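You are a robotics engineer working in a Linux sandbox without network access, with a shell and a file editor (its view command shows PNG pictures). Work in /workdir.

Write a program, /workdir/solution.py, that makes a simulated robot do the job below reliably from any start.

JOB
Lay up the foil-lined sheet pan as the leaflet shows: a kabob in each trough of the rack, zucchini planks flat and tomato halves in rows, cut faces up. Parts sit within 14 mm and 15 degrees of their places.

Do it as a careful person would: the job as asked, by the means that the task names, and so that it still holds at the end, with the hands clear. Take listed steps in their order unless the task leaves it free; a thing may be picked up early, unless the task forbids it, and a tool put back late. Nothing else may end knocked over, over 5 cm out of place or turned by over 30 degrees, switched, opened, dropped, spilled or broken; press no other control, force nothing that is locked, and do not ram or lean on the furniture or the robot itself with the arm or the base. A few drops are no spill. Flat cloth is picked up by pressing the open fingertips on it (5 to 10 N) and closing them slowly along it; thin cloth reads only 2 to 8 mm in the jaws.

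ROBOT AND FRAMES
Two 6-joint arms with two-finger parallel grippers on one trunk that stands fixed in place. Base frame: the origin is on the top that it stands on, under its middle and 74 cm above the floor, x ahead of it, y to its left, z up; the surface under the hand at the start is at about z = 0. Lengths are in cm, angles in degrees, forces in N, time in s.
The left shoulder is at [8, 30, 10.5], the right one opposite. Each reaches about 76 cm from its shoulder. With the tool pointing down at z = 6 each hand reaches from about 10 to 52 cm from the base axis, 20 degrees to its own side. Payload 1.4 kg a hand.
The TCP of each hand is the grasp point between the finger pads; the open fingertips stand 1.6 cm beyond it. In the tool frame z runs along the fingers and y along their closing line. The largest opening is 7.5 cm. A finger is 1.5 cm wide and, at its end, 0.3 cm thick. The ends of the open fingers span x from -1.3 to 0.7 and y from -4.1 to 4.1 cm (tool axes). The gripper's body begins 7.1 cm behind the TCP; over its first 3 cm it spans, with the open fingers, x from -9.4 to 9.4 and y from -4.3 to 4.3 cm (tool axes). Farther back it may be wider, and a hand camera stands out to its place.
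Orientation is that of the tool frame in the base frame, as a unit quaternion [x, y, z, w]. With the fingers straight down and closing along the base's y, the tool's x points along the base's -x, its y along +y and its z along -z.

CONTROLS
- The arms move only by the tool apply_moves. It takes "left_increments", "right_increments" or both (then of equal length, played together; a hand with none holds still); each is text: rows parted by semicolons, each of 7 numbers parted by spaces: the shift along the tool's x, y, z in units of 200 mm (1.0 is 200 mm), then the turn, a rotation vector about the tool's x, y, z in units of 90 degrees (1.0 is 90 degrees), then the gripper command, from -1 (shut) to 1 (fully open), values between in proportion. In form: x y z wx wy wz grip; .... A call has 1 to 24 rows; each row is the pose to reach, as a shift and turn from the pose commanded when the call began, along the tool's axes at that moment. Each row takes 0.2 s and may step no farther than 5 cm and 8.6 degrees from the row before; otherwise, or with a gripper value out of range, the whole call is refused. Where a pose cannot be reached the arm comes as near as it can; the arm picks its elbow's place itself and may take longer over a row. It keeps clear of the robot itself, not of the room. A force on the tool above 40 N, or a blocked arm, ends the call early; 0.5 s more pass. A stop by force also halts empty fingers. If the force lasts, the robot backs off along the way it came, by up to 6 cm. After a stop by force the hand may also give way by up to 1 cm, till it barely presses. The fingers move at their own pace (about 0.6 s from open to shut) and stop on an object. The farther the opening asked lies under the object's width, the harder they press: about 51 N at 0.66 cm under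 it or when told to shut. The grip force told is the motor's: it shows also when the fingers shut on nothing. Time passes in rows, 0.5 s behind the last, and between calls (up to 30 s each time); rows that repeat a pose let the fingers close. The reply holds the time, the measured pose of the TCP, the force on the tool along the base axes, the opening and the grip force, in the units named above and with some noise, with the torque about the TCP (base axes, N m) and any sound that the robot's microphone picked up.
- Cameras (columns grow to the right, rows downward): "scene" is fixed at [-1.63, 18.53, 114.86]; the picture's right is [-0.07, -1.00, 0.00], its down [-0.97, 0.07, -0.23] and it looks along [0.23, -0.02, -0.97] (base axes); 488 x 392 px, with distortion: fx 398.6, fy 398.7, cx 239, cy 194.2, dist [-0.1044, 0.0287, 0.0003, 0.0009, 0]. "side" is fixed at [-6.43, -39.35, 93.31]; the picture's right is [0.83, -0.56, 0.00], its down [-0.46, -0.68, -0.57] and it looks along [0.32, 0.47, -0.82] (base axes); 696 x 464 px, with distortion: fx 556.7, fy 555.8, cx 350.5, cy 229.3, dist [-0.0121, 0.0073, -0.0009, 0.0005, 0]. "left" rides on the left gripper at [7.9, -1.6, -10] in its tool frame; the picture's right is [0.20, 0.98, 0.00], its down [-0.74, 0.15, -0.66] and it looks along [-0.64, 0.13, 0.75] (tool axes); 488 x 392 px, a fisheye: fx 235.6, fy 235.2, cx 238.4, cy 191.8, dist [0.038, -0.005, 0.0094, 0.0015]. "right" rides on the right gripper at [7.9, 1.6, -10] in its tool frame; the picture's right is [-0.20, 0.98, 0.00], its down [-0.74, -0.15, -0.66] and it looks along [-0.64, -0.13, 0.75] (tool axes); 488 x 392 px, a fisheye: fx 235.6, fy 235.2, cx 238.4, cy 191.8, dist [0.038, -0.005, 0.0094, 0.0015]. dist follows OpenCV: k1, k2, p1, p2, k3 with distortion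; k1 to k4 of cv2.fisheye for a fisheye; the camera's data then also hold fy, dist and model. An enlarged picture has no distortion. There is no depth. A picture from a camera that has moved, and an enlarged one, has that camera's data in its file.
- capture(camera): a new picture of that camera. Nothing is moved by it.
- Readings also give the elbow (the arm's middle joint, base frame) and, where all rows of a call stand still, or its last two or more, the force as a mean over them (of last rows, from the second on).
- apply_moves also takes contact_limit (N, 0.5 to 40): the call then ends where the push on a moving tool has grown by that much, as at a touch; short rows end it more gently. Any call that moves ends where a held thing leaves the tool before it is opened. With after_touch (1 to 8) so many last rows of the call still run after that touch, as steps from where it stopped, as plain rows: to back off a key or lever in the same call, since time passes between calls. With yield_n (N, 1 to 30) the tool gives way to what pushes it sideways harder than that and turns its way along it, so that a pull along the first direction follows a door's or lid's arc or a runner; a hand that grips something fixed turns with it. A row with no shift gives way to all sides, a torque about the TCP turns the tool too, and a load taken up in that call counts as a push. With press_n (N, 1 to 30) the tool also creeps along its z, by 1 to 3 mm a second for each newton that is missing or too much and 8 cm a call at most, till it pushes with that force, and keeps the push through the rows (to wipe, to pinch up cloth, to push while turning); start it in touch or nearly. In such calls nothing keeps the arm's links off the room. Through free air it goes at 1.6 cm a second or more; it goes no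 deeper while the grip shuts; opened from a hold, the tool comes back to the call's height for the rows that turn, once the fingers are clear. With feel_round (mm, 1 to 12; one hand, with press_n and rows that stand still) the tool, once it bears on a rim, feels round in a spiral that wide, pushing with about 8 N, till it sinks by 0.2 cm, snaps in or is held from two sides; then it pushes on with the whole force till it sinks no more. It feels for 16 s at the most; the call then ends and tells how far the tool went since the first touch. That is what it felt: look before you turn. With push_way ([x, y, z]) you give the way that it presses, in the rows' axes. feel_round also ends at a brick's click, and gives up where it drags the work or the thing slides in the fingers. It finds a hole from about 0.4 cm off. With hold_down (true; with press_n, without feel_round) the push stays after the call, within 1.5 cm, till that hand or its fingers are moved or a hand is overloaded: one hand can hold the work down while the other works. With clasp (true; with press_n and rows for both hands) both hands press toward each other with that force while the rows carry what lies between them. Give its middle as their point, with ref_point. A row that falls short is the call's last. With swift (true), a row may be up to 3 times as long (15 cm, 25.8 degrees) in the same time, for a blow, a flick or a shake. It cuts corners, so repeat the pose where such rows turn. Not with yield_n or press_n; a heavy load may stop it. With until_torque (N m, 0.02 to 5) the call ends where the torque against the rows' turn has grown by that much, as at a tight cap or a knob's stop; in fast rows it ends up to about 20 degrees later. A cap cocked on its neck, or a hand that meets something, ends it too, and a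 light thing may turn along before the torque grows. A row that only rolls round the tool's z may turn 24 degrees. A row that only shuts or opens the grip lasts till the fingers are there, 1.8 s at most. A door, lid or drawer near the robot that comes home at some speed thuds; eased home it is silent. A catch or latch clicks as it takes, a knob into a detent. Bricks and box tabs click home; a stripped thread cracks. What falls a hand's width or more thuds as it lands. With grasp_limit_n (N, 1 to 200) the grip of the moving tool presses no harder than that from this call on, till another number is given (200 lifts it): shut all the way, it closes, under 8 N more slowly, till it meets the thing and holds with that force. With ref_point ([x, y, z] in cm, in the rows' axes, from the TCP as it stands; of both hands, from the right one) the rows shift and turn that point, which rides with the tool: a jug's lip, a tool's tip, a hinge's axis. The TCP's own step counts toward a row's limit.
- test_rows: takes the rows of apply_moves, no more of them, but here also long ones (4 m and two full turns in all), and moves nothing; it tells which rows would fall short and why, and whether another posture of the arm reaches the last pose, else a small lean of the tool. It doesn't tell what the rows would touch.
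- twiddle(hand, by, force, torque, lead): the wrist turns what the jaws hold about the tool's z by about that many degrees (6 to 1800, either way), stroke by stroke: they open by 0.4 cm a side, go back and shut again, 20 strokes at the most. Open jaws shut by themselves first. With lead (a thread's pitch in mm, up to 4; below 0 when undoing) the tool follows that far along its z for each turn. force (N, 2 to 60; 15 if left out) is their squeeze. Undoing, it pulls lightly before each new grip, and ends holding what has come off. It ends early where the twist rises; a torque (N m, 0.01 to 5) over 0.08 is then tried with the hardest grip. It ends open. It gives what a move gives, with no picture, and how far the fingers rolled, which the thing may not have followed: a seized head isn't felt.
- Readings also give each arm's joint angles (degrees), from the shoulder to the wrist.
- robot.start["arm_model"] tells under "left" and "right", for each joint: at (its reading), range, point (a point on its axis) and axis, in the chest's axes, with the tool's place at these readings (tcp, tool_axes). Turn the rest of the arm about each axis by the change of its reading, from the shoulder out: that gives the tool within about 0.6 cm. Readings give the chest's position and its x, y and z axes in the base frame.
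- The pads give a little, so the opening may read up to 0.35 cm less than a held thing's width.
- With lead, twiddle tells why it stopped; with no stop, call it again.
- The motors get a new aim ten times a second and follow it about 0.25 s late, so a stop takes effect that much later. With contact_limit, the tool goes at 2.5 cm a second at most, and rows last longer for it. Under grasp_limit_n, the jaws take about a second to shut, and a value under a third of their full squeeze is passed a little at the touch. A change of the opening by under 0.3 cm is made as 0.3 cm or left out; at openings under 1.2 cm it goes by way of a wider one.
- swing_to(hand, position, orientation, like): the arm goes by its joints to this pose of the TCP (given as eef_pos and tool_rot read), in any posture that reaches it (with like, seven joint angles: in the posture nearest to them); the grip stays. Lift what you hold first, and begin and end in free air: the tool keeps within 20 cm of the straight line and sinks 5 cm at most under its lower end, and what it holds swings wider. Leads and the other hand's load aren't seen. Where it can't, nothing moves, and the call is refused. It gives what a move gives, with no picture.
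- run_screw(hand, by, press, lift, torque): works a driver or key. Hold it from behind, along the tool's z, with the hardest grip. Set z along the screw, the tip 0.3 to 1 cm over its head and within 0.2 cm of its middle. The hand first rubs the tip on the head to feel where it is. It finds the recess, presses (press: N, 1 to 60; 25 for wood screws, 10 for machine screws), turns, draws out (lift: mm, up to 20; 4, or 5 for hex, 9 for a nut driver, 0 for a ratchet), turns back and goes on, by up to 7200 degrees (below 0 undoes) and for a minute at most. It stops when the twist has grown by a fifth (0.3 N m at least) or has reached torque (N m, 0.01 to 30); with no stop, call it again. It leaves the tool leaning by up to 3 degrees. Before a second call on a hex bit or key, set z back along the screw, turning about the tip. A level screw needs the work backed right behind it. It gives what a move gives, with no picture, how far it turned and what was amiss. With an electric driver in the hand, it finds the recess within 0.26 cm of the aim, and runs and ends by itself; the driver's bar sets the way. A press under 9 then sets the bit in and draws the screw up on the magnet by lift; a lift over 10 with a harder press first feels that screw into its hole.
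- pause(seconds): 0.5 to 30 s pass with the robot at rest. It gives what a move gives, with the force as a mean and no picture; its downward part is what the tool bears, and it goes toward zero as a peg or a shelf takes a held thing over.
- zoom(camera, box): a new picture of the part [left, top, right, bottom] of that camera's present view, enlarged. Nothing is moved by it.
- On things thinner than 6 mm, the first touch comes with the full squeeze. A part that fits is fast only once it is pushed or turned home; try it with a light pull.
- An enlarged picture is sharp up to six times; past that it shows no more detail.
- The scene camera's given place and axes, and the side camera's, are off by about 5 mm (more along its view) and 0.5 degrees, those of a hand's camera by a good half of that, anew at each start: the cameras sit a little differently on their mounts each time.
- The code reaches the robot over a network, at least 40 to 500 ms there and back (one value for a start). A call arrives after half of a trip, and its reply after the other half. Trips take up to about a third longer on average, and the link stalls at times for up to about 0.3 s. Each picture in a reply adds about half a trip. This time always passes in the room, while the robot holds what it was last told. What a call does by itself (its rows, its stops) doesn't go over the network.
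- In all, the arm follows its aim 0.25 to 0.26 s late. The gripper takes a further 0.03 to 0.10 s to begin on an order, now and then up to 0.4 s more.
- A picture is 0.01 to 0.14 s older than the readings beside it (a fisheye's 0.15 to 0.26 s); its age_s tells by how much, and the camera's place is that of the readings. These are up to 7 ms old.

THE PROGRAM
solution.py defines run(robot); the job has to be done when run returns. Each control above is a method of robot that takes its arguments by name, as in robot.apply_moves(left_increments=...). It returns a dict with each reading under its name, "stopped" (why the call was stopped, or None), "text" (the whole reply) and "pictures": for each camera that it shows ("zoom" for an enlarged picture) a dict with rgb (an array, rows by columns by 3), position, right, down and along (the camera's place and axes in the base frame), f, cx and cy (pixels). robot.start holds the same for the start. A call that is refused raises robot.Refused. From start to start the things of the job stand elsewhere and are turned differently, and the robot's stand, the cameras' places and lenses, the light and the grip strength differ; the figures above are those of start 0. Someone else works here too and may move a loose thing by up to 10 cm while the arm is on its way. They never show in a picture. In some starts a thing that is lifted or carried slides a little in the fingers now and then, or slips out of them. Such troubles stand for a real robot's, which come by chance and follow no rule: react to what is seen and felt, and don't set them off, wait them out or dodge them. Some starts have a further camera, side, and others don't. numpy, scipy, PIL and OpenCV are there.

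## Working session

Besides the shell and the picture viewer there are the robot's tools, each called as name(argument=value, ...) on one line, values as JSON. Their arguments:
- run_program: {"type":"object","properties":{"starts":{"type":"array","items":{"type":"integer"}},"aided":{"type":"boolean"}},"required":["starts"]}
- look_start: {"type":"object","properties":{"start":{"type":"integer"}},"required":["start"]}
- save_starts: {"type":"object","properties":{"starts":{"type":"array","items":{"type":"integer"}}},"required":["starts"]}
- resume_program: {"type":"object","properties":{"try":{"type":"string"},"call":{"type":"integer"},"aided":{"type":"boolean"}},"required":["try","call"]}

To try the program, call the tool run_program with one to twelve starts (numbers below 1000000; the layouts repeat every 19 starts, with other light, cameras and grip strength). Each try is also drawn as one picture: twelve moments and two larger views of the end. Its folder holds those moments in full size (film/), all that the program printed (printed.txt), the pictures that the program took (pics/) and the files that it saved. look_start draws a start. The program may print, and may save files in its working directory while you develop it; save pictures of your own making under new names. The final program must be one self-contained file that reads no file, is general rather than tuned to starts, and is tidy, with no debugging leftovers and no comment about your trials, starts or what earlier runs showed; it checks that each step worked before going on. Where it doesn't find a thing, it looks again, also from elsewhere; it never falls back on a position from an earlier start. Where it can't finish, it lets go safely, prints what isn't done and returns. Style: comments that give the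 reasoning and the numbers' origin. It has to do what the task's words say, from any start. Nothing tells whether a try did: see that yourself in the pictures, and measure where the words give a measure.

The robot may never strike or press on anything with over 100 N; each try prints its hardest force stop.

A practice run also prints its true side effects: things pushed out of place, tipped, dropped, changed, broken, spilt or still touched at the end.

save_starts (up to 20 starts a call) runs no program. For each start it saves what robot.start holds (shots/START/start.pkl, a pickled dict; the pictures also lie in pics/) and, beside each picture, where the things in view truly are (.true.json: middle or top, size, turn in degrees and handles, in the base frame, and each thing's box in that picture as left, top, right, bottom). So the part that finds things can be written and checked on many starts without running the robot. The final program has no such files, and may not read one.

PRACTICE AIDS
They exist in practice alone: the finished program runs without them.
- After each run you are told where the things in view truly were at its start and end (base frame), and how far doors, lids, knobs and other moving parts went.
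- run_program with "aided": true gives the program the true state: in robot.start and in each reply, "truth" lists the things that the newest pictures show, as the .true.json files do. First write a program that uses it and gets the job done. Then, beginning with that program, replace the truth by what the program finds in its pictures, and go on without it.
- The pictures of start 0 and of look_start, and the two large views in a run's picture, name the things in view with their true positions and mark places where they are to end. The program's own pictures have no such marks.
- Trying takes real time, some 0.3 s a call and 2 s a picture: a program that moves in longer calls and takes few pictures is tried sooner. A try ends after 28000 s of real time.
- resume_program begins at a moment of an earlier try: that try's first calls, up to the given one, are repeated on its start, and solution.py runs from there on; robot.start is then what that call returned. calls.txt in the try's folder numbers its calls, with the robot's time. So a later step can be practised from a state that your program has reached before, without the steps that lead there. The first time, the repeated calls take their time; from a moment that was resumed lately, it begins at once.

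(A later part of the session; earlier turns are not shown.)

```bash
cd /workdir; cat src/p3*.py
```

```text
# ---------------------------------------------------------------- finding things

class Chart:
    """A raster over the counter as far as the arms reach; rows run along x, columns along y."""
    LOW, HIGH = np.array([-16., -76.]), np.array([80., 88.])

    def __init__(self, cell, low=LOW, high=HIGH):
        self.cell, self.low = cell, np.array(low, float)
        self.shape = tuple(np.ceil((np.array(high) - self.low) / cell).astype(int))

    def place(self, index):
        return self.low + np.array(index) * self.cell

    def index(self, points):
        return np.clip(np.round((points[..., :2] - self.low) / self.cell).astype(int), 0, np.array(self.shape) - 1)

    def points(self, z):
        return np.dstack([self.place(np.indices(self.shape).transpose(1, 2, 0)), np.full(self.shape, z)])

    def paint(self, points):
        mask = np.zeros(self.shape, np.uint8)
        corners = np.round((points[:, 1::-1] - self.low[::-1]) / self.cell * 8).astype(np.int32)
        cv2.fillConvexPoly(mask, cv2.convexHull(corners), 1, shift=3)
        return mask > 0

    def disc(self, radius):
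        n = int(radius / self.cell + .5)
        return cv2.getStructuringElement(cv2.MORPH_ELLIPSE, (2 * n + 1, 2 * n + 1))

    def mosaic(self, views, names, z):
        """The views' maps laid on the plane at height z, each cell from the view it is deepest in."""
        points, depth = self.points(z), np.zeros(self.shape)
        out = {name: np.zeros(self.shape, np.float32) for name in names}
        for view in views:
            uv = view.project(points)
            margin = view.margin(uv) * (sample(view.free, uv) > .99)
            take = margin > depth
            depth[take] = margin[take]
            for name in names:
                out[name][take] = sample(view.maps[name], uv)[take]
        return out

    def match(self, image, pattern, radius, yaws):
        """Best score and yaw per cell for a pattern (x, y -> weights) that is turned through the yaws."""
        n = int(radius / self.cell)
        x, y = np.mgrid[-n:n + 1, -n:n + 1] * self.cell
        best, best_yaw = np.full(self.shape, -9, np.float32), np.zeros(self.shape)
        for yaw in yaws:
            c, s = np.cos(np.radians(yaw)), np.sin(np.radians(yaw))
            score = cv2.filter2D(image, -1, pattern(c * x + s * y, c * y - s * x).astype(np.float32),
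                                 borderType=cv2.BORDER_CONSTANT)
            best_yaw[score > best] = yaw
            best = np.maximum(best, score)
        return best, best_yaw

    def peaks(self, score, yaws, least, apart, most):
        score = score.copy()
        for _ in range(most):
            i = np.unravel_index(score.argmax(), self.shape)
            if score[i] < least:
                return
            yield self.place(i), yaws[i]
            cv2.circle(score, (int(i[1]), int(i[0])), int(apart / self.cell), -9, -1)


def box_pattern(a, b, radius, inner, outer, weight=1.):
    """A rounded box: the mean over a band inside its edge, less that over a band outside."""
    def pattern(x, y):
        x, y = np.abs(x) - a + radius, np.abs(y) - b + radius
        d = np.hypot(np.maximum(x, 0), np.maximum(y, 0)) + np.minimum(np.maximum(x, y), 0) - radius
        inside, outside = (d > inner[0]) & (d < inner[1]), (d > outer[0]) & (d < outer[1])
        return inside / inside.sum() - weight * outside / outside.sum()
    return pattern


def leaflet_pattern(x, y):
    """The foot of the card: pale above its front edge, wood before it and beside its corners."""
    inside = (x > .3) & (x < 2) & (np.abs(y) < 20.5)
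    before = (x < -.3) & (x > -2) & (np.abs(y) < 20.5)
    beside = (x > -.3) & (x < 2) & (np.abs(y) > 21.8) & (np.abs(y) < 25)
    return inside / inside.sum() - .7 * before / before.sum() - .3 * beside / beside.sum()


def clearest(views, thing):
    """The view that holds the thing deepest inside its frame."""
    return max(views, key=lambda view: np.sort(view.margin(view.project(thing.hull())))[len(HULL[thing.kind]) // 8])


def settle(views, thing, shift=.6, degrees=5):
    """The thing, slid and turned on its support to suit the picture, and its outline's support."""
    view = clearest(views, thing)
    cov = spread([shift, shift, .01], [.01, .01, degrees])
    thing = thing.moved(fit(view, [thing], thing.p, cov, (5, 4, 3, 2, 1.5))[0], thing.p)
    support, seen = view.support(thing)
    return thing, support * min(1, seen / .6)


def find_fixtures(views):
    """The pan, the platters and the leaflet: large pale shapes on the wood."""
    chart = Chart(.5)
    pale = chart.mosaic(views, ['pale'], 1.2)['pale']
    found = []
    for kind, pattern, radius, yaws, count in (
            ('pan', box_pattern(12.3, 17.2, 1.8, (-2, -.3), (.3, 1.8)), 24, range(-44, 45, 3), 1),
            ('platter', box_pattern(11.5, 14.5, 1.8, (-1.8, -.3), (.3, 1.8)), 21, range(0, 180, 3), 2),
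            ('leaflet', leaflet_pattern, 26, range(-20, 21, 2), 1)):
        score, best_yaw = chart.match(pale, pattern, radius, yaws)
        for other in found:
            score[norm(chart.points(0)[..., :2] - other.p[:2]) < 13] = 0
            if kind == 'leaflet' and other.kind == 'pan':
                # It stands behind the pan; the foot of the wall behind it looks much the same.
                score[np.abs(chart.points(0)[..., 0] - other.p[0] - 20) > 14] = 0
        for xy, yaw in chart.peaks(score, best_yaw, .35, 18, count):
            found.append(settle(views, Thing(kind, [*xy, HALF_HEIGHT[kind]], about(2, yaw)), .8, 2)[0])
    return found


def floor_at(things, points):
    """Height of what a thing would rest on: the counter, a platter, the pan or their rims."""
    z = np.zeros(points.shape[:-1])
    for thing in things:
        if thing.kind in TRAYS:
            a, b, floor, rim, slope = TRAYS[thing.kind]
            q = np.abs(thing.local(points))
            inside = np.minimum(a - q[..., 0], b - q[..., 1])
            z = np.maximum(z, (inside > 0) * (floor + (rim - floor) * (1 - ramp(inside, *slope))))
    return z


def rest(things, kind, xy, yaw):
    """A thing of that kind lying upright there."""
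    thing = Thing(kind, [*xy, 0], about(2, yaw))
    spots = grid((-1, 0, 1), (-1, 0, 1), [0]) * FOOT[kind] @ thing.R.T + thing.p
    z = floor_at(things, spots)
    thing.p[2] = HALF_HEIGHT[kind] + np.median(z) + .25 * (z.max() - np.median(z))      # one end may be on a rim
    for rack in things:
        if rack.kind == 'rack' and kind != 'rack' and (np.abs(rack.local(thing.p))[:2] < (6.2, 9)).all():
            thing.p[2] = rack.p[2] + TROUGH_Z + HALF_HEIGHT[kind]
    return thing


def rack_cues(light, red, cell):
    """Maps of the signs that the rack's middle is at a cell, its troughs running down the rows.

    Bright streaks in the troughs are straight edges just like the rims, and stronger. So it also
    counts that the troughs are streaked and smooth (or hold kabobs) and the gaps between them are
    not, and that the end plates end where they should.
    """
    def cells(length):
        return int(length / cell) | 1

    def slope(image):
        return cv2.Sobel(image, -1, 1, 0, ksize=1) / cell

    def soften(strength, half):
        return strength / (strength + half)

    def mean_at(image, rows, columns, width=0):
        image = cv2.blur(image, (cells(width), 1))
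        return np.mean([np.roll(image, (-round(r / cell), -round(c / cell)), (0, 1)) for r in rows for c in columns], 0)

    straight = np.abs(cv2.blur(slope(light), (1, cells(10))))
    sharp = cv2.dilate(np.maximum(straight - cv2.blur(straight, (cells(.7), 1)), 0), np.ones((1, cells(.25))))
    across = slope(light.T).T
    rough = cv2.blur(soften(np.abs(cv2.GaussianBlur(across, (0, 0), .1 / cell)), .2) * (1 - red), (1, cells(9)))
    plates = soften(cv2.dilate(np.abs(cv2.blur(across, (cells(2.2), 1))), np.ones((cells(.4), 1))), .4)
    streaks = np.maximum(soften(straight, .4), cv2.blur(red, (1, cells(9))))
    gaps = (-9.4, -4.72, 0, 4.72, 9.4)
    return np.array([mean_at(soften(sharp, .2), [0], np.r_[ROWS - RIM_HALF, ROWS + RIM_HALF]),
                     mean_at(streaks, [0], ROWS, 2.8), mean_at(streaks, [0], gaps, 1.1),
                     mean_at(rough, [0], ROWS, 2.5), mean_at(rough, [0], gaps, 1.3),
                     mean_at(plates, (-6.05, 6.05), (-8.2, -4.7, 0, 4.7, 8.2)),
                     mean_at(plates, (-6.05, 6.05), (-10.9, 10.9))])


RACK_WEIGHTS = np.array([1, 1, -1, -2, 1.5, 1, -.5], np.float32)


def find_rack(views, fixtures, chart, yaws, expected=None):
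    """The rack within the chart, and how well it matches. In doubt it is where it is expected."""
    maps = chart.mosaic(views, ['light', 'red'], 2.2)
    size = int(np.hypot(*chart.shape))
    found = []
    for yaw in yaws:
        M = cv2.getRotationMatrix2D((chart.shape[1] / 2, chart.shape[0] / 2), -yaw, 1)
        M[:, 2] += (size - np.array(chart.shape[::-1])) / 2
        turned = [cv2.warpAffine(image, M, (size, size), borderMode=cv2.BORDER_REPLICATE) for image in maps.values()]
        score = np.tensordot(RACK_WEIGHTS, rack_cues(*turned, chart.cell), 1)
        if expected is not None:
            at = M @ [*chart.index(expected.p)[::-1], 1]
            score += cv2.circle(np.zeros_like(score), (int(at[0]), int(at[1])), int(.7 / chart.cell), .25, -1)
        _, best, _, at = cv2.minMaxLoc(score)
        found.append((best, chart.place((cv2.invertAffineTransform(M) @ [*at, 1])[::-1]), yaw))
    best, xy, yaw = max(found, key=lambda item: item[0])
    return settle(views, rest(fixtures, 'rack', xy, yaw), .15, 1)[0], best


def find_food(views, fixtures):
    """Every kabob, plank and tomato in sight, and the points that the red-checked towel covers."""
    chart = Chart(.25)
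    maps = chart.mosaic(views, ['red', 'green'], 2.)
    for card in fixtures:
        if card.kind == 'leaflet':                      # its drawings have the food's colours
            for view in views:
                rays = card.hull() - view.P
                shadow = view.P + rays * ((2. - view.P[2]) / np.minimum(rays[:, 2], -1))[:, None]
                for image in maps.values():
                    image[chart.paint(shadow)] = 0
    candidates = []
    for kind, pattern, yaws in (
            ('tomato', box_pattern(2.4, 2.4, 2.4, (-9, -.4), (.5, 1.1), .7), [0]),
            ('kabob', box_pattern(5.2, 1.55, 1.55, (-9, -.3), (.4, 1.), .7), range(0, 180, 10)),
            ('plank', box_pattern(4.5, 1.85, .3, (-9, -.3), (.3, .9), .7), range(0, 180, 10))):
        image = maps[COLOUR[kind]]
        score, best_yaw = chart.match(image, pattern, 7, yaws)
        for xy, yaw in chart.peaks(score, best_yaw, .3, 3.2, 14):
            thing, support = settle(views, rest(fixtures, kind, xy, yaw))
            fill = image[chart.paint(thing.p + (thing.hull() - thing.p) * .85)].mean()
            candidates.append((support * fill, rest(fixtures, kind, thing.p[:2], thing.yaw)))
    food, taken = [], np.zeros(chart.shape, bool)
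    for quality, thing in sorted(candidates, key=lambda item: -item[0]):
        area = chart.paint(thing.hull())
        # Food rates 0.6 to 0.9, the towel's red checks 0.25 at most.
        if quality > .36 and taken[area].mean() < .4:
            thing.q = quality                                                                  #D
            food.append(thing)
            taken |= area
    for pan in fixtures:
        if pan.kind == 'pan':                           # the foil mirrors what lies on it
            taken |= chart.paint(pan.hull())
    red = (maps['red'] > .6) & ~cv2.dilate(taken.astype(np.uint8), chart.disc(.8)).astype(bool)
    red = cv2.morphologyEx(red.astype(np.uint8), cv2.MORPH_OPEN, chart.disc(.5))
    count, labels, stats, _ = cv2.connectedComponentsWithStats(cv2.morphologyEx(red, cv2.MORPH_CLOSE, chart.disc(2)))
    large = [i for i in range(1, count) if stats[i, cv2.CC_STAT_AREA] * chart.cell ** 2 > 60]
    return food, chart.points(0)[np.isin(labels, large)]
```

```bash
cd /workdir; cat src/p4*.py
```

```text
# ---------------------------------------------------------------- the arms

# Measures of an arm, from robot.start["arm_model"]: the foot's axis, the links from the shoulder
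# out, the TCP's offset from the roll axis, and the elbow's reading when the arm is straight.
FOOT_AXIS = {'left': np.array([6., 30., 10.5]), 'right': np.array([6., -30., 10.5])}
SHOULDER, UPPER, FORE, WRIST, HAND, TCP_OFFSET, STRAIGHT = 2., 26.4, 25.22, 7.39, 16.65, 4.39, 13.77
DOWN = np.diag([-1., 1., -1.])
OPEN, TIP = 7.5, 1.6


def tool_axes(yaw, tilt=0, lean=0):
    """The tool pointing down, its camera behind it as seen along yaw. Tilt swings the fingers
    forward, lean swings them to the side."""
    return about(2, yaw) @ about(1, -tilt) @ about(0, lean) @ DOWN


def tool_angles(R):
    return Rotation.from_matrix(R @ DOWN).as_euler('ZYX', degrees=True) * [1, -1, 1]


def posture(side, p, R):
    """For a tool pose: the six joint angles, and a point on each joint's axis with its direction.

    A pose that is too far away gives the straight arm.
    """
    wrist = p - HAND * R[:, 2] - TCP_OFFSET * R[:, 0]
    x, y, z = wrist - FOOT_AXIS[side]
    azimuth = heading((x, y))
    plane = about(2, azimuth)
    local = plane.T @ R
    pitch = np.arctan2(local[0, 2], local[2, 2]) % (2 * np.pi)
    r, h = np.hypot(x, y) - SHOULDER - WRIST * np.sin(pitch), z - WRIST * np.cos(pitch)
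    bend = np.arccos(np.clip((r * r + h * h - UPPER ** 2 - FORE ** 2) / (2 * UPPER * FORE), -1, 1))
    lift = np.arctan2(r, h) - np.arctan2(FORE * np.sin(bend), UPPER + FORE * np.cos(bend))
    level = np.array([np.cos(pitch), 0, -np.sin(pitch)])
    roll = np.arctan2(level @ local[:, 1], level @ local[:, 0])
    angles = np.degrees([lift, bend, pitch - lift - bend, np.arcsin(np.clip(local[1, 2], -1, 1)), roll])
    a = np.array([np.pi / 2, lift, lift + bend, pitch - np.pi / 2])
    links = np.c_[np.sin(a), np.zeros(4), np.cos(a)] @ plane.T
    points = FOOT_AXIS[side] + np.cumsum(links[:3] * [[SHOULDER], [UPPER], [FORE]], 0)
    return (np.r_[azimuth, angles + [0, STRAIGHT, -STRAIGHT, 0, 0]],
            np.vstack([FOOT_AXIS[side], points, wrist, wrist]),
            np.array([UP, plane[:, 1], plane[:, 1], plane[:, 1], links[3], R[:, 2]]))


# The joints' ranges less about 4 degrees; the elbow also keeps from straightening.
JOINT_LOW, JOINT_HIGH = np.array([-144, -80, 21, -85, -82, -114]), np.array([144, 112, 168, 85, 82, 114])


def error_basis(side, p, R):
    """How the tool's true pose departs from its reading, per unit of each likely cause.

    The causes: an offset at each joint, a sag at four of them in step with the hand's weight, a
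    shift of the camera on its mount, and a shift and turn of the scene camera's frame.
    """
    _, points, axes = posture(side, p, R)
    joints = np.c_[np.cross(axes, p - points), axes]
    weight = (np.cross(p - 12 * R[:, 2] - 4 * R[:, 0] - points, -UP) * axes).sum(1) / 30
    frame = np.c_[np.cross(np.eye(3), p - [35, 0, 0]), np.eye(3)]
    return np.vstack([joints, (joints * weight[:, None])[1:5], np.c_[R.T, np.zeros((3, 3))], np.eye(6)[:3], frame]).T


CAUSE_SIZES = np.r_[np.radians([1, 1, 1, 2, 2, 2, .7, .7, .7, .7]), .3, .3, .3, .8, .8, .3, np.radians([.3, .3, .5])]
UNEXPLAINED = spread(.17, .6)       # what those causes leave over from one posture to the next


def finger_points(opening):
    """Points on both fingers (tool axes). Each level: z, x from and to, thickness."""
    levels = ((1.6, -.2, .7, .33), (.8, -.9, .7, .46), (0, -1.6, .7, .6), (-1.1, -2.4, .7, .85),
              (-2.5, -3.1, .7, 1.4), (-3.9, -3.7, .8, 1.9), (-5.3, -4.8, .9, 2.5))
    return np.array([[x, s * (opening / 2 + y), z] for z, low, high, thick in levels
                     for x in np.linspace(low, high, 4) for y in (0, thick) for s in (1, -1)])


# The gripper's body, its camera and the wrist's motors (tool axes).
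BODY = np.vstack([grid((-9.4, -7, -4.4, -2, .7), (-4.8, -2.4, 0, 2.4, 4.8), (-6.6, -10)),
                  grid((3.5, 6.5, 9.4), (-3.4, 0, 3.4), (-8.3, -12)),
                  grid((-8.4, -4.4, -.4), (-4, 0, 4), (-14, -18))])


class Stopped(Exception):
    """A move ended early: the hand met something, or lost what it held."""


class Hand:
    """One arm. Poses given to it and told by it are true ones, not readings."""

    def __init__(self, robot, side):
        self.robot, self.side = robot, side
        self.grip = 1.
        self.take(robot.start)
        self.information, self.evidence = np.diag(CAUSE_SIZES ** -2), np.zeros(len(CAUSE_SIZES))
        self.causes = np.zeros(len(CAUSE_SIZES))
        self.last_look = self.p, self.R, np.zeros(6)
        self.finger_shifts = []

    def take(self, reply):
        self.p = np.array(reply[self.side + '_eef_pos'], float)
        self.R = Rotation.from_quat(reply[self.side + '_tool_rot']).as_matrix()
        self.width = reply[self.side + '_grip_width']
        self.reply = reply                                                                     #D

    def error(self, p, R):
        """True pose less reading. Near the last look, what that look left unexplained counts too."""
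        seen_p, seen_R, rest = self.last_look
        near = np.exp(-(norm(p - seen_p) / 15) ** 2 - ((R - seen_R) ** 2).sum() / .8)
        return error_basis(self.side, p, R) @ self.causes + near * rest

    def finger_shift(self):
        """Where the fingers are from where the camera's given mount would have them."""
        return np.median(self.finger_shifts, 0) if self.finger_shifts else np.zeros(3)

    def pose(self):
        error = self.error(self.p, self.R)
        R = turn(error[3:]) @ self.R
        return self.p + error[:3] + R @ self.finger_shift(), R

    def reading_for(self, p, R, rounds=2):
        p = p - R @ self.finger_shift()
        read_p, read_R = p, R
        for _ in range(rounds):
            error = self.error(read_p, read_R)
            read_p, read_R = p - error[:3], turn(-error[3:]) @ R
        return read_p, read_R

    def strain(self, p, R):
        """A cost for coming near the joints' limits; infinite if the pose is out of reach."""
        angles = posture(self.side, *self.reading_for(p, R, 1))[0]
        room = np.minimum(angles - JOINT_LOW, JOINT_HIGH - angles)
        return np.inf if room.min() < 0 else (np.maximum(1 - room / [10, 10, 25, 6, 10, 10], 0) ** 2).sum()

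    def rows(self, readings):
        return '; '.join(' '.join(f'{value:.5f}' for value in
                                  (*((p - self.p) @ self.R / 20), *(turn_vector(self.R.T @ R) / (np.pi / 2)), self.grip))
                         for p, R in readings)

    def send(self, readings, **options):
        reply = self.robot.apply_moves(**{self.side + '_increments': self.rows(readings)}, **options)
        self.take(reply)
        if reply['stopped']:
            raise Stopped(reply['stopped'])

    def follow(self, poses, step=3.5, **options):
        """Moves through the poses, `step` cm or 1.8 times as many degrees a row.

        Rows count from the last command, which the soft arm misses by a little. Counting them
        from the reading instead carries that miss over, so that it cancels.
        """
        goals = [self.reading_for(p, R) for p, R in poses]
        while goals:
            readings, (p, R) = [], (self.p, self.R)
            while goals and len(readings) < 23:
                shift, swing = goals[0][0] - p, turn_vector(R.T @ goals[0][1])
                count = np.ceil(max(norm(shift) / step, np.degrees(norm(swing)) / (1.8 * step), 1e-6))
                p, R = p + shift / count, R @ turn(swing / count)
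                readings.append((p, R))
                if count == 1:
                    goals.pop(0)
            self.send(readings + readings[-1:], **options)

    def arrive(self, p, R, within, step=3.5, **options):
        """Moves straight to the pose, and again while the joints' friction leaves it short."""
        for _ in range(3):
            self.follow([(p, R)], step, **options)
            if norm(self.pose()[0] - p) < within:
                break

    def open(self, opening):
        self.grip = float(np.clip(2 * opening / OPEN - 1, -1, 1))
        self.send([(self.p, self.R)])

    def shut(self, force):
        self.grip = -1.
        for _ in range(4):                              # a light grip closes slowly
            before = self.width
            self.send([(self.p, self.R)] * 3, grasp_limit_n=force)
            if before - self.width < .1:
                break

    def picture(self):
        """The hand camera's view in the tool's own frame, with the gripper masked out."""
        view = View(self.robot.capture(camera=self.side)['pictures'][self.side])
        view = view.placed((view.P - self.p) @ self.R, self.R.T @ view.R)
        if self.grip == 1 and len(self.finger_shifts) < 9:
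            self.finger_shifts.append(best_fit(view, [Thing('fingers', np.zeros(3), np.eye(3))],
                                               np.zeros(3), spread(.3, .2), 4)[0][:3])
        fingers = finger_points(self.width) + self.finger_shift()
        rows, columns = np.indices(view.free.shape)
        hidden = (view.paint(fingers[::2]) | view.paint(fingers[1::2])
                  | view.paint(grid((.8, -5), np.linspace(-5, 5, 5), (-5.6, -13)))
                  | (np.hypot(rows - view.c[1], columns - view.c[0]) > 272))       # the lens's dark corners
        view.free = 1 - cv2.dilate(hidden, np.ones((3, 3), np.uint8)).astype(np.float32)
        return view

    def in_room(self, view):
        """A view from picture(), placed where the camera is believed to be."""
        p, R = self.pose()
        return view.placed(p + R @ (view.P - self.finger_shift()), R @ view.R)

    def locate(self, view, things):
        """Corrects the hand's pose by where it sees the things, and learns from the correction."""
        basis = error_basis(self.side, self.p, self.R)
        cov = basis @ np.linalg.solve(self.information, basis.T) + UNEXPLAINED
        self.last_look = self.p, self.R, np.zeros(6)
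        expected, p = basis @ self.causes, self.pose()[0]
        view = self.in_room(view)
        near = [thing for thing in things if norm(thing.p - view.P) < 48 and thing.kind != 'leaflet'
                and view.support(thing)[1] > .08]
        if not near:
            return False
        motion, seen, score = best_fit(view, near, p, cov, 12 if cov[:3, :3].trace() > .5 else 4)
        dbg_locate(self, view, near, motion, p, score, cov)                                    #D
        if score < 4:                                   # about a dozen outline points that agree
            return False
        # Things that seem moved one way mean a hand that is off the other way.
        blur = np.linalg.inv(np.eye(6) + seen @ UNEXPLAINED)
        self.information += basis.T @ blur @ seen @ basis
        self.evidence += basis.T @ blur @ (seen @ expected - (seen + np.linalg.inv(cov)) @ motion)
        self.causes = np.linalg.solve(self.information, self.evidence)
        self.last_look = self.p, self.R, expected - motion - basis @ self.causes
        return True
```

```bash
cd /workdir; cat src/p5*.py
```

```text
# ---------------------------------------------------------------- planning

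class Relief:
    """How high everything on the counter stands, for keeping the hand clear of it."""

    def __init__(self, things, towel):
        self.chart = chart = Chart(.2)
        points = chart.points(0)
        z = floor_at(things, points)
        for thing in things:
            x, y, _ = np.moveaxis(thing.local(points), -1, 0)
            if thing.kind == 'leaflet':
                z[(x > 0) & (np.abs(y) < 21)] = np.minimum(x * 1.75 + .5, 27)[(x > 0) & (np.abs(y) < 21)]
                z[x > 20.5] = 99                        # it stands with its back to the wall
            elif thing.kind == 'rack':
                inside = (np.abs(x) < 6.2) & (np.abs(y) < 9.4)
                z[inside & (np.abs(y[..., None] - ROWS).min(-1) < 1.65)] = thing.p[2] + RIM_Z
                z[inside & (np.abs(x) > 5.9)] = thing.p[2] + 1.3
        for thing in things:
            if thing.kind in FOOD:
                area = chart.paint(thing.hull())
                z[area] = np.maximum(z[area], thing.hull()[:, 2].max())
        cloth = np.zeros(chart.shape, np.uint8)
        cloth[tuple(chart.index(towel).T)] = 1
        z = np.maximum(z, 5 * cv2.dilate(cloth, chart.disc(.8)))
        # The robot's own feet and mast, and the wall to its right, which is 63 cm away or more.
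        for foot in FOOT_AXIS.values():
            z[norm(points[..., :2] - foot[:2]) < 5.5] = 15
        z[norm(points) < 5] = 40
        z[points[..., 1] < min([-62] + [thing.p[1] - 13 for thing in things if thing.kind in FOOD])] = 99
        self.heights = {margin: cv2.dilate(z.astype(np.float32), chart.disc(margin)) for margin in (.2, .5, 1.3)}

    def clearance(self, points, margin):
        """How far the points are above all that lies within the margin of them."""
        return (points[:, 2] - self.heights[margin][tuple(self.chart.index(points).T)]).min()

    def body_clearance(self, side, p, R):
        elbow, forearm, wrist = posture(side, p, R)[1][2:5]
        links = np.array([(elbow + forearm) / 2, forearm, wrist])[:, None] + ring(4, -3)[::4]
        return self.clearance(np.vstack([BODY @ R.T + p, links.reshape(-1, 3)]), 1.3)


# Per kind: the width between the pads, the height above the middle at which they bear (the widest
# part), how far the fingertips may reach past that (best first), and the gaps to try beside it.
GRIPS = {'rack': (3.5, RIM_Z, (1., .7), (.38,)),
         'kabob': (3.1, 0., (.9, .6, .3), (1., .6, .3)),
         'plank': (3.7, .6, (1., .75, .5), (1., .6, .3)),
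         'tomato': (4.8, .8, (1.2, .9, .6), (.9, .6, .3))}
RELEASE_GAP = .25
LIFT = 1.5
HOVER = 3.5         # the fingertips then clear any food that lies on the counter or a platter


class Grasp:
    """A pose of one hand round a thing. `style` is what must be the same where it is put down."""

    def __init__(self, hand, style, p, R, opening, cost):
        self.hand, self.style, self.p, self.R, self.opening, self.cost = hand, style, p, R, opening, cost


def back(R, height):
    """The shift backwards along the fingers that raises the tool by that height."""
    return R[:, 2] * height / R[2, 2]


def grasps(hand, thing, relief, release=False, styles=None):
    """The cheapest grasp of each style for taking the thing, or for letting it go there.

    Upright is best; tilting and leaning the tool lengthens the reach. A kabob is round, so it may
    be put down with another lean than it was taken with; a tomato may be taken from any side.
    """
    width, level, depths, gaps = GRIPS[thing.kind]
    yaws = range(0, 360, 15) if thing.kind == 'tomato' else (thing.yaw, thing.yaw + 180)
    leans = {'kabob': (0, -8, 8, -15, 15, -22, 22, -28, 28, -33, 33), 'plank': (0, -7, 7, -14, 14, -20, 20)}
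    # The rack is held by one of its two inner troughs.
    sideways = (ROWS[1], ROWS[2]) if thing.kind == 'rack' else (0,)
    fingers = {gap: finger_points(width + 2 * gap) for gap in ((RELEASE_GAP,) if release else gaps)}
    best = {}
    for yaw, tilt, lean, aside in itertools.product(yaws, (0, -10, 10, 18, 25, 31, 36, 40),
                                                    leans.get(thing.kind, (0,)), sideways):
        kinds = [(tilt, 0 if thing.kind == 'kabob' else lean, aside, depth) for depth in depths]
        if styles is not None and not any(style in styles for style in kinds):
            continue
        R = tool_axes(yaw, tilt, lean)
        centre = thing.p + level * UP + aside * R[:, 1] - .1 * R[:, 0]
        if norm(centre - FOOT_AXIS[hand.side]) > 70:
            continue
        # An empty hand comes and goes along its fingers; a load goes straight up and down.
        p = centre - (TIP - depths[0]) * R[:, 2]
        base = hand.strain(p, R)
        if base == np.inf or np.inf in (hand.strain(p + (HOVER + 1 if release else LIFT) * UP, R),
                                        hand.strain(p + back(R, HOVER + 1), R)):
            continue
        base += (tilt / 30) ** 2 + (lean / 14) ** 2
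        for style, depth in zip(kinds, depths):
            p = centre - (TIP - depth) * R[:, 2]
            body = relief.body_clearance(hand.side, p, R)
            if body < .4:
                continue
            for gap, points in fingers.items():
                points = points @ R.T + p
                tight, roomy = relief.clearance(points, .2), relief.clearance(points, .5)
                cost = (base + 1.5 * (depths[0] - depth) + (0 if release else 1.5 * (gaps[0] - gap) ** 2)
                        + 2 * max(.35 - tight, 0) + .6 * ramp(-roomy, 0, .5) + .5 * max(1.5 - body, 0))
                if tight > .08 and (style not in best or cost < best[style].cost):
                    best[style] = Grasp(hand, style, p, R, width + 2 * gap, cost)
    return best


def lifted(thing):
    """The thing as it is let go: just above its seat, so that it is never pressed on it."""
    return Thing(thing.kind, thing.p + (.3 if thing.kind == 'kabob' else .15) * UP, thing.R)


def pairings(takes, puts):
    return [(takes[style].cost + puts[style].cost, takes[style], puts[style]) for style in takes if style in puts]


def free_spots(things, relief, thing, near):
    """Places on flat ground where the thing would have room all round, the nearest first."""
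    ground = [other for other in things if other is not thing]
    spots = grid(np.arange(14, 50, 2.5), np.arange(-40, 56, 2.5))
    round_it = rounded(*(HULL[thing.kind][:, :2].max(0) + .4), 1, 0)
    round_it = np.vstack([(round_it + np.roll(round_it, 1, 0)) / 2, round_it]) * np.array([.3, .65, 1])[:, None, None]
    for xy in spots[np.argsort(norm(spots - near[:2]))]:
        for yaw in (0,) if thing.kind == 'tomato' else (90, 0, 45, 135):
            spot = rest(ground, thing.kind, xy, yaw)
            below = round_it.reshape(-1, 3) @ spot.R.T + spot.p - HALF_HEIGHT[thing.kind] * UP
            if below[0, 2] < .45 and relief.clearance(below, 1.3) > -.05:
                yield spot


def plans(hands, things, relief, thing, place):
    """Ways to move the thing towards its place: (cost, take, put, where it then lies), best first.

    What no hand can take and put in one go, or only awkwardly, is first set down within easy
    reach of the hand that suits its place. With no place given, it is just put out of the way.
    """
    takes = {hand: grasps(hand, thing, relief) for hand in hands}
    found, finisher = [], None
    if place is not None:
        puts = {hand: grasps(hand, lifted(place), relief, True) for hand in hands}
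        found = [(*pair, place) for hand in hands for pair in pairings(takes[hand], puts[hand])]
        finisher = min(hands, key=lambda hand: min([put.cost for put in puts[hand].values()], default=99))
    cheapest = min([take.cost for hand in hands for take in takes[hand].values()], default=np.inf)
    if cheapest < np.inf and min([plan[0] for plan in found], default=99) > cheapest + 2:
        near = thing.p
        if finisher:
            near = FOOT_AXIS[finisher.side] + 26 * (thing.p - FOOT_AXIS[finisher.side]) / norm(thing.p - FOOT_AXIS[finisher.side])
            easy = sorted(puts[finisher], key=lambda style: puts[finisher][style].cost)[:3]
        good = {hand: sorted(takes[hand], key=lambda style: takes[hand][style].cost)[:4] for hand in hands}
        relays = []
        for spot in itertools.islice(free_spots(things, relief, thing, near), 150):
            onward = 0
            if finisher:
                again = pairings(grasps(finisher, spot, relief, False, easy), puts[finisher])
                onward = 1.2 + min([pair[0] for pair in again], default=np.inf)
            if onward < np.inf and norm(spot.p - thing.p) > 3:
                relays += [(cost + onward, take, put, spot) for hand in hands if good[hand]
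                           for cost, take, put in pairings(takes[hand], grasps(hand, lifted(spot), relief, True, good[hand]))]
            if len(relays) > 30:
                break
        found += relays
    return sorted(found, key=lambda plan: plan[0])


def route(hand, start, goal, relief, load, margin):
    """Poses from start to goal, as low as will keep `load` (points in tool axes) `margin` above all.

    The hand swings round its arm's foot, which keeps the wrist within its range. If the leaflet or
    a wall is in the way, it draws in first.
    """
    foot = FOOT_AXIS[hand.side]

    def polar(p, R):
        azimuth = heading(p - foot)
        yaw, tilt, lean = tool_angles(R)
        return np.array([azimuth, norm((p - foot)[:2]), p[2], wrap(yaw - azimuth), tilt, lean])

    def pose(azimuth, radius, z, yaw, tilt, lean):
        return np.r_[foot[:2] + radius * about(2, azimuth)[:2, 0], z], tool_axes(azimuth + yaw, tilt, lean)

    a, b = polar(*start), polar(*goal)
    top = max(a[2], b[2])
    for z, radius in sorted(itertools.product(top + np.array([0, 1, 2, 3.5, 5, 8]), (None, 38, 30, 24, 19)),
                            key=lambda option: option[0] + (0 if option[1] is None else 2 + (38 - option[1]) / 8)):
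        high = [np.r_[end[:2], z, end[3:]] for end in (a, b)]
        if radius:
            # The tool may tilt less where it is drawn in, and the arm can rise only when it is.
            high = [np.r_[end[0], min(radius, end[1]), z, end[3], end[4:] * min(1, radius / end[1]) ** 2] for end in (a, b)]
        stops, poses = [a, *high, b], []
        for i, (first, second) in enumerate(zip(stops, stops[1:])):
            change = np.abs(second - first)
            count = int(max(np.hypot(np.radians(change[0]) * max(first[1], second[1]), norm(change[1:3])) / 1.7,
                            (abs(second[0] + second[3] - first[0] - first[3]) + norm(change[4:])) / 3.2) + .99)
            # Straight up from the start and down to the goal, nothing new can be in the way.
            poses += [(*pose(*(first + (second - first) * k / count)), i != 1 and change[1] < .01)
                      for k in range(1, count + 1)]
        ends = min(relief.clearance(load @ R.T + p, 1.3) for p, R in (start, goal))
        if all(upright or (relief.clearance(load @ R.T + p, 1.3) > (margin if p[2] >= z - .01 else min(margin, ends) - .01)
                           and relief.body_clearance(hand.side, p, R) > 1) for p, R, upright in poses) \
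                and all(hand.strain(p, R) < np.inf for p, R, _ in poses[2:-2:2]):
            return [(p, R) for p, R, _ in poses[:-1]] + [goal]
    return None
```

```bash
cd /workdir; cat src/p6*.py; cat shim.py; cat build.py
```

```text
# ---------------------------------------------------------------- the job

# The leaflet's steps in its order. Places are in the pan's frame (x away from the robot, y to the
# left), measured off its drawing "from above"; the kabobs' places are the rack's troughs.
STEPS = ('rack', 'kabob', 'plank', 'tomato')
PLACES = {'rack': [(0, 8.3)],
          'plank': [(x, -3.65) for x in (7.25, 2.42, -2.42, -7.25)],
          'tomato': [(x, -11.8) for x in (6.5, 0, -6.5)]}
COUNT = {'rack': 1, 'kabob': 4, 'plank': 4, 'tomato': 3}
# Soft food dents from 7 N; 4.5 N on each pad holds several times its weight. The rack is steel.
FORCE = {'rack': 25, 'kabob': 4.5, 'plank': 4.5, 'tomato': 4.5}
# Where the arms wait (azimuth outwards, radius): behind the work, or else spread to either side.
PARKS = ((125, 22), (20, 36), (75, 19))


class Job:
    def __init__(self, robot):
        self.robot = robot
        self.hands = [Hand(robot, side) for side in ('left', 'right')]
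        self.scene = View(robot.start['pictures']['scene'])
        self.things, self.towel = [], np.zeros((0, 3))

    def all(self, kind):
        return [thing for thing in self.things if thing.kind == kind]

    def relief(self, without=None):
        return Relief([thing for thing in self.things if thing is not without], self.towel)

    # ---- looking from above

    def zoom(self, centre, half):
        """An enlarged scene picture of the counter round the centre."""
        uv = self.scene.project(np.c_[grid((-1, 1), (-1, 1)) * half + centre, np.full(4, 2.)])
        frame = np.array(self.scene.free.shape[::-1])
        size = frame * min((np.ptp(uv, axis=0) / frame).max(), 1)
        corner = np.clip((uv.min(0) + uv.max(0) - size) / 2, 0, frame - size)
        box = [int(value) for value in (*corner, *(corner + size))]
        return View(self.robot.zoom(camera='scene', box=box)['pictures']['zoom'])

    def survey(self):
        """Finds everything afresh. If an arm hides something, the arms move and it looks again."""
        food = []
        for number, park in enumerate(PARKS):
            for hand in self.hands:
                self.park(hand, *park)
            views = [self.zoom((x, y), (24, 28)) for x in (14, 52) for y in (-36, 6, 48)]
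            if not number:
                fixtures = find_fixtures(views)
                fixtures += self.survey_rack(views, fixtures)
            seen, towel = find_food(views, fixtures)
            if not number:
                self.towel = towel
            food += [thing for thing in seen if all(norm(thing.p - other.p) > 2 for other in food)]
            self.things = fixtures + food
            dbg_survey(self, views)                                                            #D
            if all(len(self.all(kind)) >= COUNT[kind] for kind in STEPS):
                break

    def survey_rack(self, views, fixtures):
        """The rack, from a close picture of where it should be, or else of wherever it seems to be."""
        for expected in self.all('rack') + [None]:
            rough = expected or find_rack(views, fixtures, Chart(.2, (0, -24), (64, 76)), range(0, 180, 3))[0]
            close = self.zoom(rough.p[:2], (15, 15))
            rack, match = find_rack([close], fixtures, Chart(.08, rough.p[:2] - 16, rough.p[:2] + 16),
                                    rough.yaw + np.arange(-4, 4.1, .8), expected)
            dbg_rack(self, close, rack, match, fixtures)                                       #D
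            if match > (1.4 if expected else 1.1):
                return [rack]
        return []

    # ---- moving

    def travel(self, hand, p, R, relief, load=None):
        """Through the air to the pose; with a load it goes low and slowly."""
        points = finger_points(hand.width)
        points, margin = (points, 2.) if load is None else (np.vstack([points, load.hull()]), 1.)
        poses = route(hand, hand.pose(), (p, R), relief, points, margin)
        if poses is None:
            raise Stopped('no clear way')
        hand.follow(poses[1:-1:2] + poses[-1:] if load is None else poses, 3.8 if load is None else 2.2)

    def park(self, hand, azimuth, radius):
        azimuth *= 1 if hand.side == 'left' else -1
        p = np.r_[FOOT_AXIS[hand.side][:2] + radius * about(2, azimuth)[:2, 0], 13]
        if norm(hand.pose()[0] - p) > 3:
            self.travel(hand, p, tool_axes(azimuth), self.relief())

    def calibrate(self, hand):
        """Looks at the platter and the pan from a few sides, to learn the arm's errors."""
        relief, foot = self.relief(), FOOT_AXIS[hand.side]
        platter = min(self.all('platter') or self.all('pan'), key=lambda thing: norm(thing.p - foot))
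        between = (platter.p + self.all('pan')[0].p) / 2
        for centre, yaw, tilt in ((platter.p, 0, 0), (platter.p, 70, 10), (between, 0, 20), (between, -70, 0)):
            away = (centre - foot)[:2]
            p = np.r_[foot[:2] + away * np.clip(norm(away), 24, 38) / norm(away), 10]
            self.travel(hand, p, tool_axes(heading(away) + yaw, tilt), relief)
            hand.locate(hand.picture(), self.things)
        self.park(hand, *PARKS[0])

    def take(self, thing, grasp, relief):
        """Picks the thing up. Returns its pose in the tool's frame."""
        hand, kind = grasp.hand, thing.kind
        hand.open(grasp.opening)
        self.travel(hand, grasp.p + back(grasp.R, HOVER), grasp.R, self.relief())
        view = hand.picture()
        hand.locate(view, self.things)
        view = hand.in_room(view)
        slack = spread([.2, .2, .1], [1, 1, 1.5]) if kind == 'rack' else spread([.5, .5, .15], [1.5, 1.5, 5])
        motion = best_fit(view, [thing], thing.p, slack, 4)[0]
        seen = thing.moved(motion, thing.p)
        support = view.support(seen)[0]
        dbg_seen(hand, view, seen, motion, support)                                            #D
        if support < .5:
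            raise Stopped(f'the {kind} is no longer where it was')
        swing = about(2, 0 if kind == 'tomato' else np.degrees(motion[5]))
        p, R = seen.p + swing @ (grasp.p - thing.p), swing @ grasp.R
        hand.arrive(p + back(R, HOVER - 1), R, .2, 1.5)
        hand.arrive(p + back(R, .7), R, .2, 1., contact_limit=TOUCH)
        dbg_force(hand, p + back(R, .7))                                                         #D
        hand.arrive(p, R, .12, .5, contact_limit=TOUCH)
        dbg_force(hand, p)                                                                     #D
        hand.shut(FORCE[kind])
        log('shut', hand.width, hand.reply[hand.side + '_gripper_force'])                      #D
        if abs(hand.width - GRIPS[kind][0] + .1) > .7:
            raise Stopped(f'the jaws did not close on the {kind}')
        p, R = hand.pose()
        held = Thing(kind, (seen.p - p) @ R, R.T @ seen.R)
        held.p[1] = -grasp.style[2]                     # the jaws centre it
        hand.follow([(p + LIFT * UP, R), (p + LIFT * UP + back(R, HOVER - LIFT), R)], 1.)
        return self.inspect(hand, held)[0]

    def inspect(self, hand, held):
        """How the thing lies in the fingers now, and the view with the thing masked out."""
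        view = hand.picture()
        guess = Thing(held.kind, held.p + hand.finger_shift(), held.R)
        slack = spread([.3, .15, .2], [3, 3, 1]) if held.kind == 'rack' else spread([.5, .12, .3], [5, 8, 3])
        motion = best_fit(view, [guess], hand.finger_shift() + [0, 0, .7], slack, 6)[0]
        seen = guess.moved(motion, hand.finger_shift() + [0, 0, .7])
        support = view.support(seen)[0]
        dbg_seen(hand, view, seen, motion, support)                                            #D
        view.free = view.free * (1 - cv2.dilate(view.paint(seen.hull()), np.ones((7, 7), np.uint8)))
        if support > .4:
            held = Thing(held.kind, seen.p - hand.finger_shift(), seen.R)
        return held, view

    def put(self, thing, held, grasp, place, relief):
        """Carries the held thing to the place and lets it go there."""
        hand = grasp.hand

        def release_pose():
            yaw = 0 if held.kind == 'tomato' else wrap(place.yaw - heading(grasp.R @ held.R[:, 0]), 180)
            R = about(2, yaw) @ grasp.R
            p = lifted(place).p - R @ held.p
            p[2] += lifted(place).hull()[:, 2].min() - (held.hull() @ R.T + p)[:, 2].min()
            return p, R

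        p, R = release_pose()
        self.travel(hand, p + HOVER * UP, R, relief, held)
        held, view = self.inspect(hand, held)
        hand.locate(view, [other for other in self.things if other is not thing])
        p, R = release_pose()
        hand.arrive(p + (HOVER - .5) * UP, R, .2, 1.5)
        hand.arrive(p + .7 * UP, R, .2, 1., contact_limit=TOUCH)
        dbg_force(hand, p + .7 * UP)                                                           #D
        hand.arrive(p, R, .12, .5, contact_limit=TOUCH)
        dbg_force(hand, p)                                                                     #D
        hand.open(hand.width + 2 * RELEASE_GAP + .2)
        log('opened', hand.width)                                                              #D
        self.things = [other for other in self.things if other is not thing] + [place]
        self.back_off(hand)

    def back_off(self, hand):
        p, R = hand.pose()
        hand.follow([(p + back(R, HOVER + 1), R)], 1.2)

    # ---- deciding

    def places(self, kind):
        pan = self.all('pan')[0]
        ground = [thing for thing in self.things if thing.kind in TRAYS]
        if kind == 'kabob':
            rack = self.all('rack')[0]
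            spots = sorted((rack.p + y * rack.R[:, 1] for y in ROWS), key=lambda p: -p[0])
            return [rest(ground + [rack], kind, p[:2], rack.yaw) for p in spots]
        return [rest(ground, kind, (pan.p + pan.R @ [x, y, 0])[:2], pan.yaw + 90) for x, y in PLACES[kind]]

    def fits(self, thing, place):
        shift, degrees = (.7, 4) if thing.kind == 'rack' else (.9, 9)
        return (norm((thing.p - place.p)[:2]) < shift
                and (thing.kind == 'tomato' or abs(wrap(thing.yaw - place.yaw, 180)) < degrees))

    def next_move(self):
        for kind in STEPS:
            places, loose = self.places(kind), self.all(kind)
            empty = [place for place in places if not any(self.fits(thing, place) for thing in loose)]
            loose = [thing for thing in loose if not any(self.fits(thing, place) for place in places)]
            if not empty:
                continue
            options = []
            for thing in loose:
                place = min(empty, key=lambda place: norm(place.p - thing.p))
                if norm(place.p - thing.p) > 7:
                    place = empty[0]
                relief = self.relief(thing)
                for plan in plans(self.hands, self.things, relief, thing, place)[:1]:
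                    options.append((plan[0] + norm(thing.p - place.p) / 10, thing, relief, *plan[1:]))
            return min(options, key=lambda option: option[0])[1:] if options else None

    def work(self):
        self.survey()
        for hand in self.hands:
            self.calibrate(hand)
        for _ in range(ROUNDS):
            self.survey()
            move = self.next_move()
            if move is None:
                break
            thing, relief, take, put, place = move
            log('MOVE', thing.kind, thing.p, thing.yaw, '->', place.p, take.hand.side, take.style, take.opening, take.cost, put.cost)  #D
            try:
                self.put(thing, self.take(thing, take, relief), put, place, relief)
            except Stopped as reason:
                print(f'Trying the {thing.kind} again: {reason}')
                take.hand.open(take.hand.width + .8)
                self.back_off(take.hand)


TOUCH = 8
ROUNDS = 24


def run(robot):
    Job(robot).work()
import pickle,time,traceback
np.set_printoptions(suppress=True,linewidth=170,precision=2)
LOG=open('log.txt','w');STATE={'n':0,'truth':None,'t':0};REC=[]
def log(*a):
    print('%4d %3d'%(STATE['t'],STATE['n']),*[round(float(x),2) if isinstance(x,(float,np.floating)) else x for x in a],file=LOG,flush=True)
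def _draw(view,things,im=None,col=(255,0,255)):
    im=view.rgb[...,::-1].copy() if im is None else im
    for t in things:
        for u in view.project(t.outline(view.P)[0]):
            if abs(u).max()<3000: cv2.circle(im,(int(u[0]*8),int(u[1]*8)),5,col,-1,cv2.LINE_AA,3)
    return im
def dbg_locate(hand,view,near,motion,p,score,cov):
    log('  locate',hand.side,'m',motion*[1,1,1,57,57,57],'score',score,'sd',np.sqrt(cov[:3,:3].trace()/3))
    cv2.imwrite('%03d_loc.jpg'%STATE['n'],_draw(view,[t.moved(motion,p) for t in near]))
def dbg_seen(hand,view,seen,motion,support):
    log('  seen',seen.kind,seen.p,'m',motion*[1,1,1,57,57,57],'support',support)
    cv2.imwrite('%03d_seen.jpg'%STATE['n'],_draw(view,[seen],col=(0,255,255)))
RACKS=[]
def dbg_rack(job,view,rack,match,fixtures):
    T=job.robot.truth.get(STATE['n'],[]);tr=[t for t in T if 'rack' in t['name']]
    log('rack',rack.p,rack.yaw,'match',match,'truth',[(t['centre'],t['yaw']) for t in tr])
    v=copy.copy(view);v.maps=None;v.free=None
    RACKS.append((v,T,[(t.kind,t.p,t.R) for t in fixtures],(rack.p,rack.R),match))
    pickle.dump([(r[0].__dict__,*r[1:]) for r in RACKS],open('racks.pkl','wb'))
def dbg_force(hand,p):
    log('  at',hand.pose()[0]-p,'F',hand.reply[hand.side+'_wrist_force'])
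def dbg_survey(job,views):
    ch=Chart(.2)
    for v in views:
        for i,c in enumerate('bgr'): v.maps[c]=v.rgb[...,2-i].astype(np.float32)
    m=ch.mosaic(views,'bgr',2);im=np.dstack([m[c] for c in 'bgr']).astype(np.uint8)
    im[tuple(ch.index(job.towel[::7]).T)]=(255,255,0)
    for t in job.things:
        P=t.outline(job.scene.P)[0];r=P-job.scene.P;P=job.scene.P+r*((2-job.scene.P[2])/r[:,2:])
        im[tuple(ch.index(P).T)]=(255,0,255) if t.kind not in FOOD else (0,0,0) if t.kind=='plank' else (255,255,255)
    cv2.imwrite('%03d_survey.jpg'%STATE['n'],im[::-1,::-1])
    log('survey',' '.join('%s(%.1f %.1f %d%s)'%(t.kind[:3],*t.p[:2],t.yaw,' q%.2f'%t.q if hasattr(t,'q') and t.q<.6 else '') for t in sorted(job.things,key=lambda t:t.kind)))
    REC.append((STATE['n'],[(t.kind,t.p,t.R) for t in job.things],job.towel[::3],[(h.causes,h.finger_shift()) for h in job.hands]))
    pickle.dump(REC,open('rec.pkl','wb'))
class _Robot:
    def __init__(s,r): s.r=r;s.start=r.start;s.Refused=r.Refused;s.truth={}
    def __getattr__(s,name):
        f=getattr(s.r,name)
        def call(**k):
            STATE['n']+=1
            r=f(**k)
            STATE['t']=r.get('time_s',STATE['t'])
            if r.get('truth'): s.truth[STATE['n']]=r['truth']
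            if r.get('stopped'): log('  STOPPED',r['stopped'],r['text'][-400:].replace('\n',' | '))
            for line in r.get('text','').split('\n'):
                if 'sound' in line or 'short' in line: log('  TEXT',line[:200])
            return r
        return call
_run=run
def run(robot):
    r=_Robot(robot)
    try: _run(r)
    except Exception: log(traceback.format_exc());print(traceback.format_exc()[-600:])
    finally: pickle.dump(r.truth,open('truth.pkl','wb'))
import glob,sys,re
parts=sorted(glob.glob('/workdir/src/p*.py'))
src=''.join(open(p).read() for p in parts)
clean=''.join(l for l in src.splitlines(True) if not l.rstrip().endswith('#D'))
open('/workdir/lib.py','w').write(src+'\ndef log(*a): pass\ndbg_rack=dbg_locate=dbg_seen=dbg_force=dbg_survey=log\n')
if sys.argv[1:]==['final']: open('/workdir/solution.py','w').write(clean)
elif len(sys.argv)>1: open('/workdir/solution.py','w').write(src+''.join('\n'+open(a).read() for a in sys.argv[1:]))
```

```bash
cd /workdir; python3 build.py shim.py; cat dev.py; cat c6.py; cat truth.py; cat mont.py
```

```text
import pickle,glob,os,time
import lib
from lib import *
from mont import mont
np.set_printoptions(suppress=True,linewidth=170,precision=2)
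def kind_of(n):
    for k in('tomato','plank','rack','kabob','platter','pan','leaflet','towel'):
        if k in n: return k
def true_things(T):
    out=[]
    for t in T:
        k=kind_of(t['name'])
        if k in(None,'towel'): continue
        R=about(2,t['yaw']);p=np.array(t['centre'],float)
        if k=='leaflet': R=about(2,t['yaw']+90);p=p-9*R[:,0];p[2]=0
        out.append(Thing(k,p,R))
    return out
def draw(view,things,im=None,col=(255,0,255)):
    im=view.rgb[...,::-1].copy() if im is None else im
    for t in things:
        for u in view.project(t.outline(view.P)[0]):
            if abs(u).max()<3000: cv2.circle(im,(int(u[0]*8),int(u[1]*8)),5,col,-1,cv2.LINE_AA,3)
    return im
import json
def load_view(path):
    d=json.load(open(path[:-4]+'.json'));d['rgb']=cv2.imread(path)[...,::-1].copy();return View(d)
from dev import *
from truth import things
import kin,sys
for i in range(5):
    p=np.array([30,20,5.])+np.random.randn(3)*3;R=tool_axes(*np.random.randn(3)*[40,15,15])
    assert np.allclose(posture('left',p,R)[0],kin.ik('left',p,R),atol=.01),(posture('left',p,R)[0],kin.ik('left',p,R))
class FR:
    def __init__(s,st): s.start=st
def layout(n):
    st=pickle.load(open(f'shots/{n}/start.pkl','rb'));J=Job(FR(st));T=things(f'shots/{n}');J.things=true_things(T)
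    pan=J.all('pan')[0]
    if not J.all('leaflet'): J.things+=[t for t in find_fixtures([J.scene]) if t.kind=='leaflet' and abs(t.p[0]-pan.p[0]-18)<4] or [Thing('leaflet',[pan.p[0]+18,pan.p[1],0],np.eye(3))]
    tw=[t for t in T if 'towel' in t['name']]
    if tw: J.towel=grid(np.arange(-9,9,.2),np.arange(-9,9,.2),[0])+tw[0]['centre']
    return J
if __name__=='__main__':
  for n in map(int,sys.argv[1:]):
    J=layout(n);print('==',n,[t.p for t in J.all('leaflet')])
    for k in range(20):
        t0=time.time();m=J.next_move()
        if m is None: break
        thing,relief,take,put,place=m;h=take.hand
        az=125*(1 if h.side=='left' else -1);park=(np.r_[FOOT_AXIS[h.side][:2]+22*about(2,az)[:2,0],13],tool_axes(az))
        held=(thing.hull()-take.p)@take.R
        r=[route(h,park,(take.p+back(take.R,HOVER),take.R),J.relief(),finger_points(take.opening),2),route(h,(take.p+LIFT*UP+back(take.R,2),take.R),(put.p+HOVER*UP,put.R),relief,np.vstack([finger_points(4),held]),1),route(h,(put.p+back(put.R,HOVER+1),put.R),park,relief,finger_points(5),2)]
        relay=not any(J.fits(place,q) for q in J.places(thing.kind))
        if relay or take.cost+put.cost>1.5 or None in r: print(thing.kind,thing.p[:2],'RELAY %s'%place.p[:2] if relay else '',h.side[0],np.array(take.style),np.array([tool_angles(take.R)[2],take.opening,take.cost,put.cost]),[x and round(float(max(p[2] for p,_ in x)),1) for x in r],round(time.time()-t0,1))
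        J.things=[t for t in J.things if t is not thing]+[place]
    print(k,'moves')
import json,glob,pickle
def things(d):
    seen=[]
    for f in sorted(glob.glob(d+'/pics/000_*.true.json')):
        for t in json.load(open(f))['things']:
            if not any(s['name']==t['name'] and s['centre']==t['centre'] for s in seen): seen.append(t)
    return seen
if __name__=='__main__':
    for i in range(19):
        s=pickle.load(open(f'shots/{i}/start.pkl','rb'))
        print('==',i,list(s['pictures']),s['pictures']['scene']['position'],s['pictures']['scene']['f'],s['left_eef_pos'],s['right_eef_pos'], s['pictures']['side']['position'] if 'side' in s['pictures'] else '')
        T=things(f'shots/{i}')
        for n in sorted(set(t['name'] for t in T)):
            if 'towel' in n: continue
            L=[t for t in T if t['name']==n]
            print('  ',n[-9:],L[0].get('size'),' | '.join('%s %s %s y%d%s'%(*t['centre'],t.get('yaw',0),' t%d'%t['tilt'] if t.get('tilt') else '') for t in L))
import sys,cv2,numpy as np
def mont(ims,cols,out,scale=1):
    ims=[cv2.imread(i) if isinstance(i,str) else i for i in ims]
    if scale!=1: ims=[cv2.resize(i,None,fx=scale,fy=scale,interpolation=cv2.INTER_CUBIC if scale>1 else cv2.INTER_AREA) for i in ims]
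    h=max(i.shape[0] for i in ims);w=max(i.shape[1] for i in ims)
    rows=(len(ims)+cols-1)//cols
    M=np.zeros((rows*h,cols*w,3),np.uint8)
    for k,i in enumerate(ims):
        M[k//cols*h:k//cols*h+i.shape[0],k%cols*w:k%cols*w+i.shape[1]]=i
    cv2.imwrite(out,M)
if __name__=='__main__':
    mont(sys.argv[4:],int(sys.argv[1]),sys.argv[3],float(sys.argv[2]))
```

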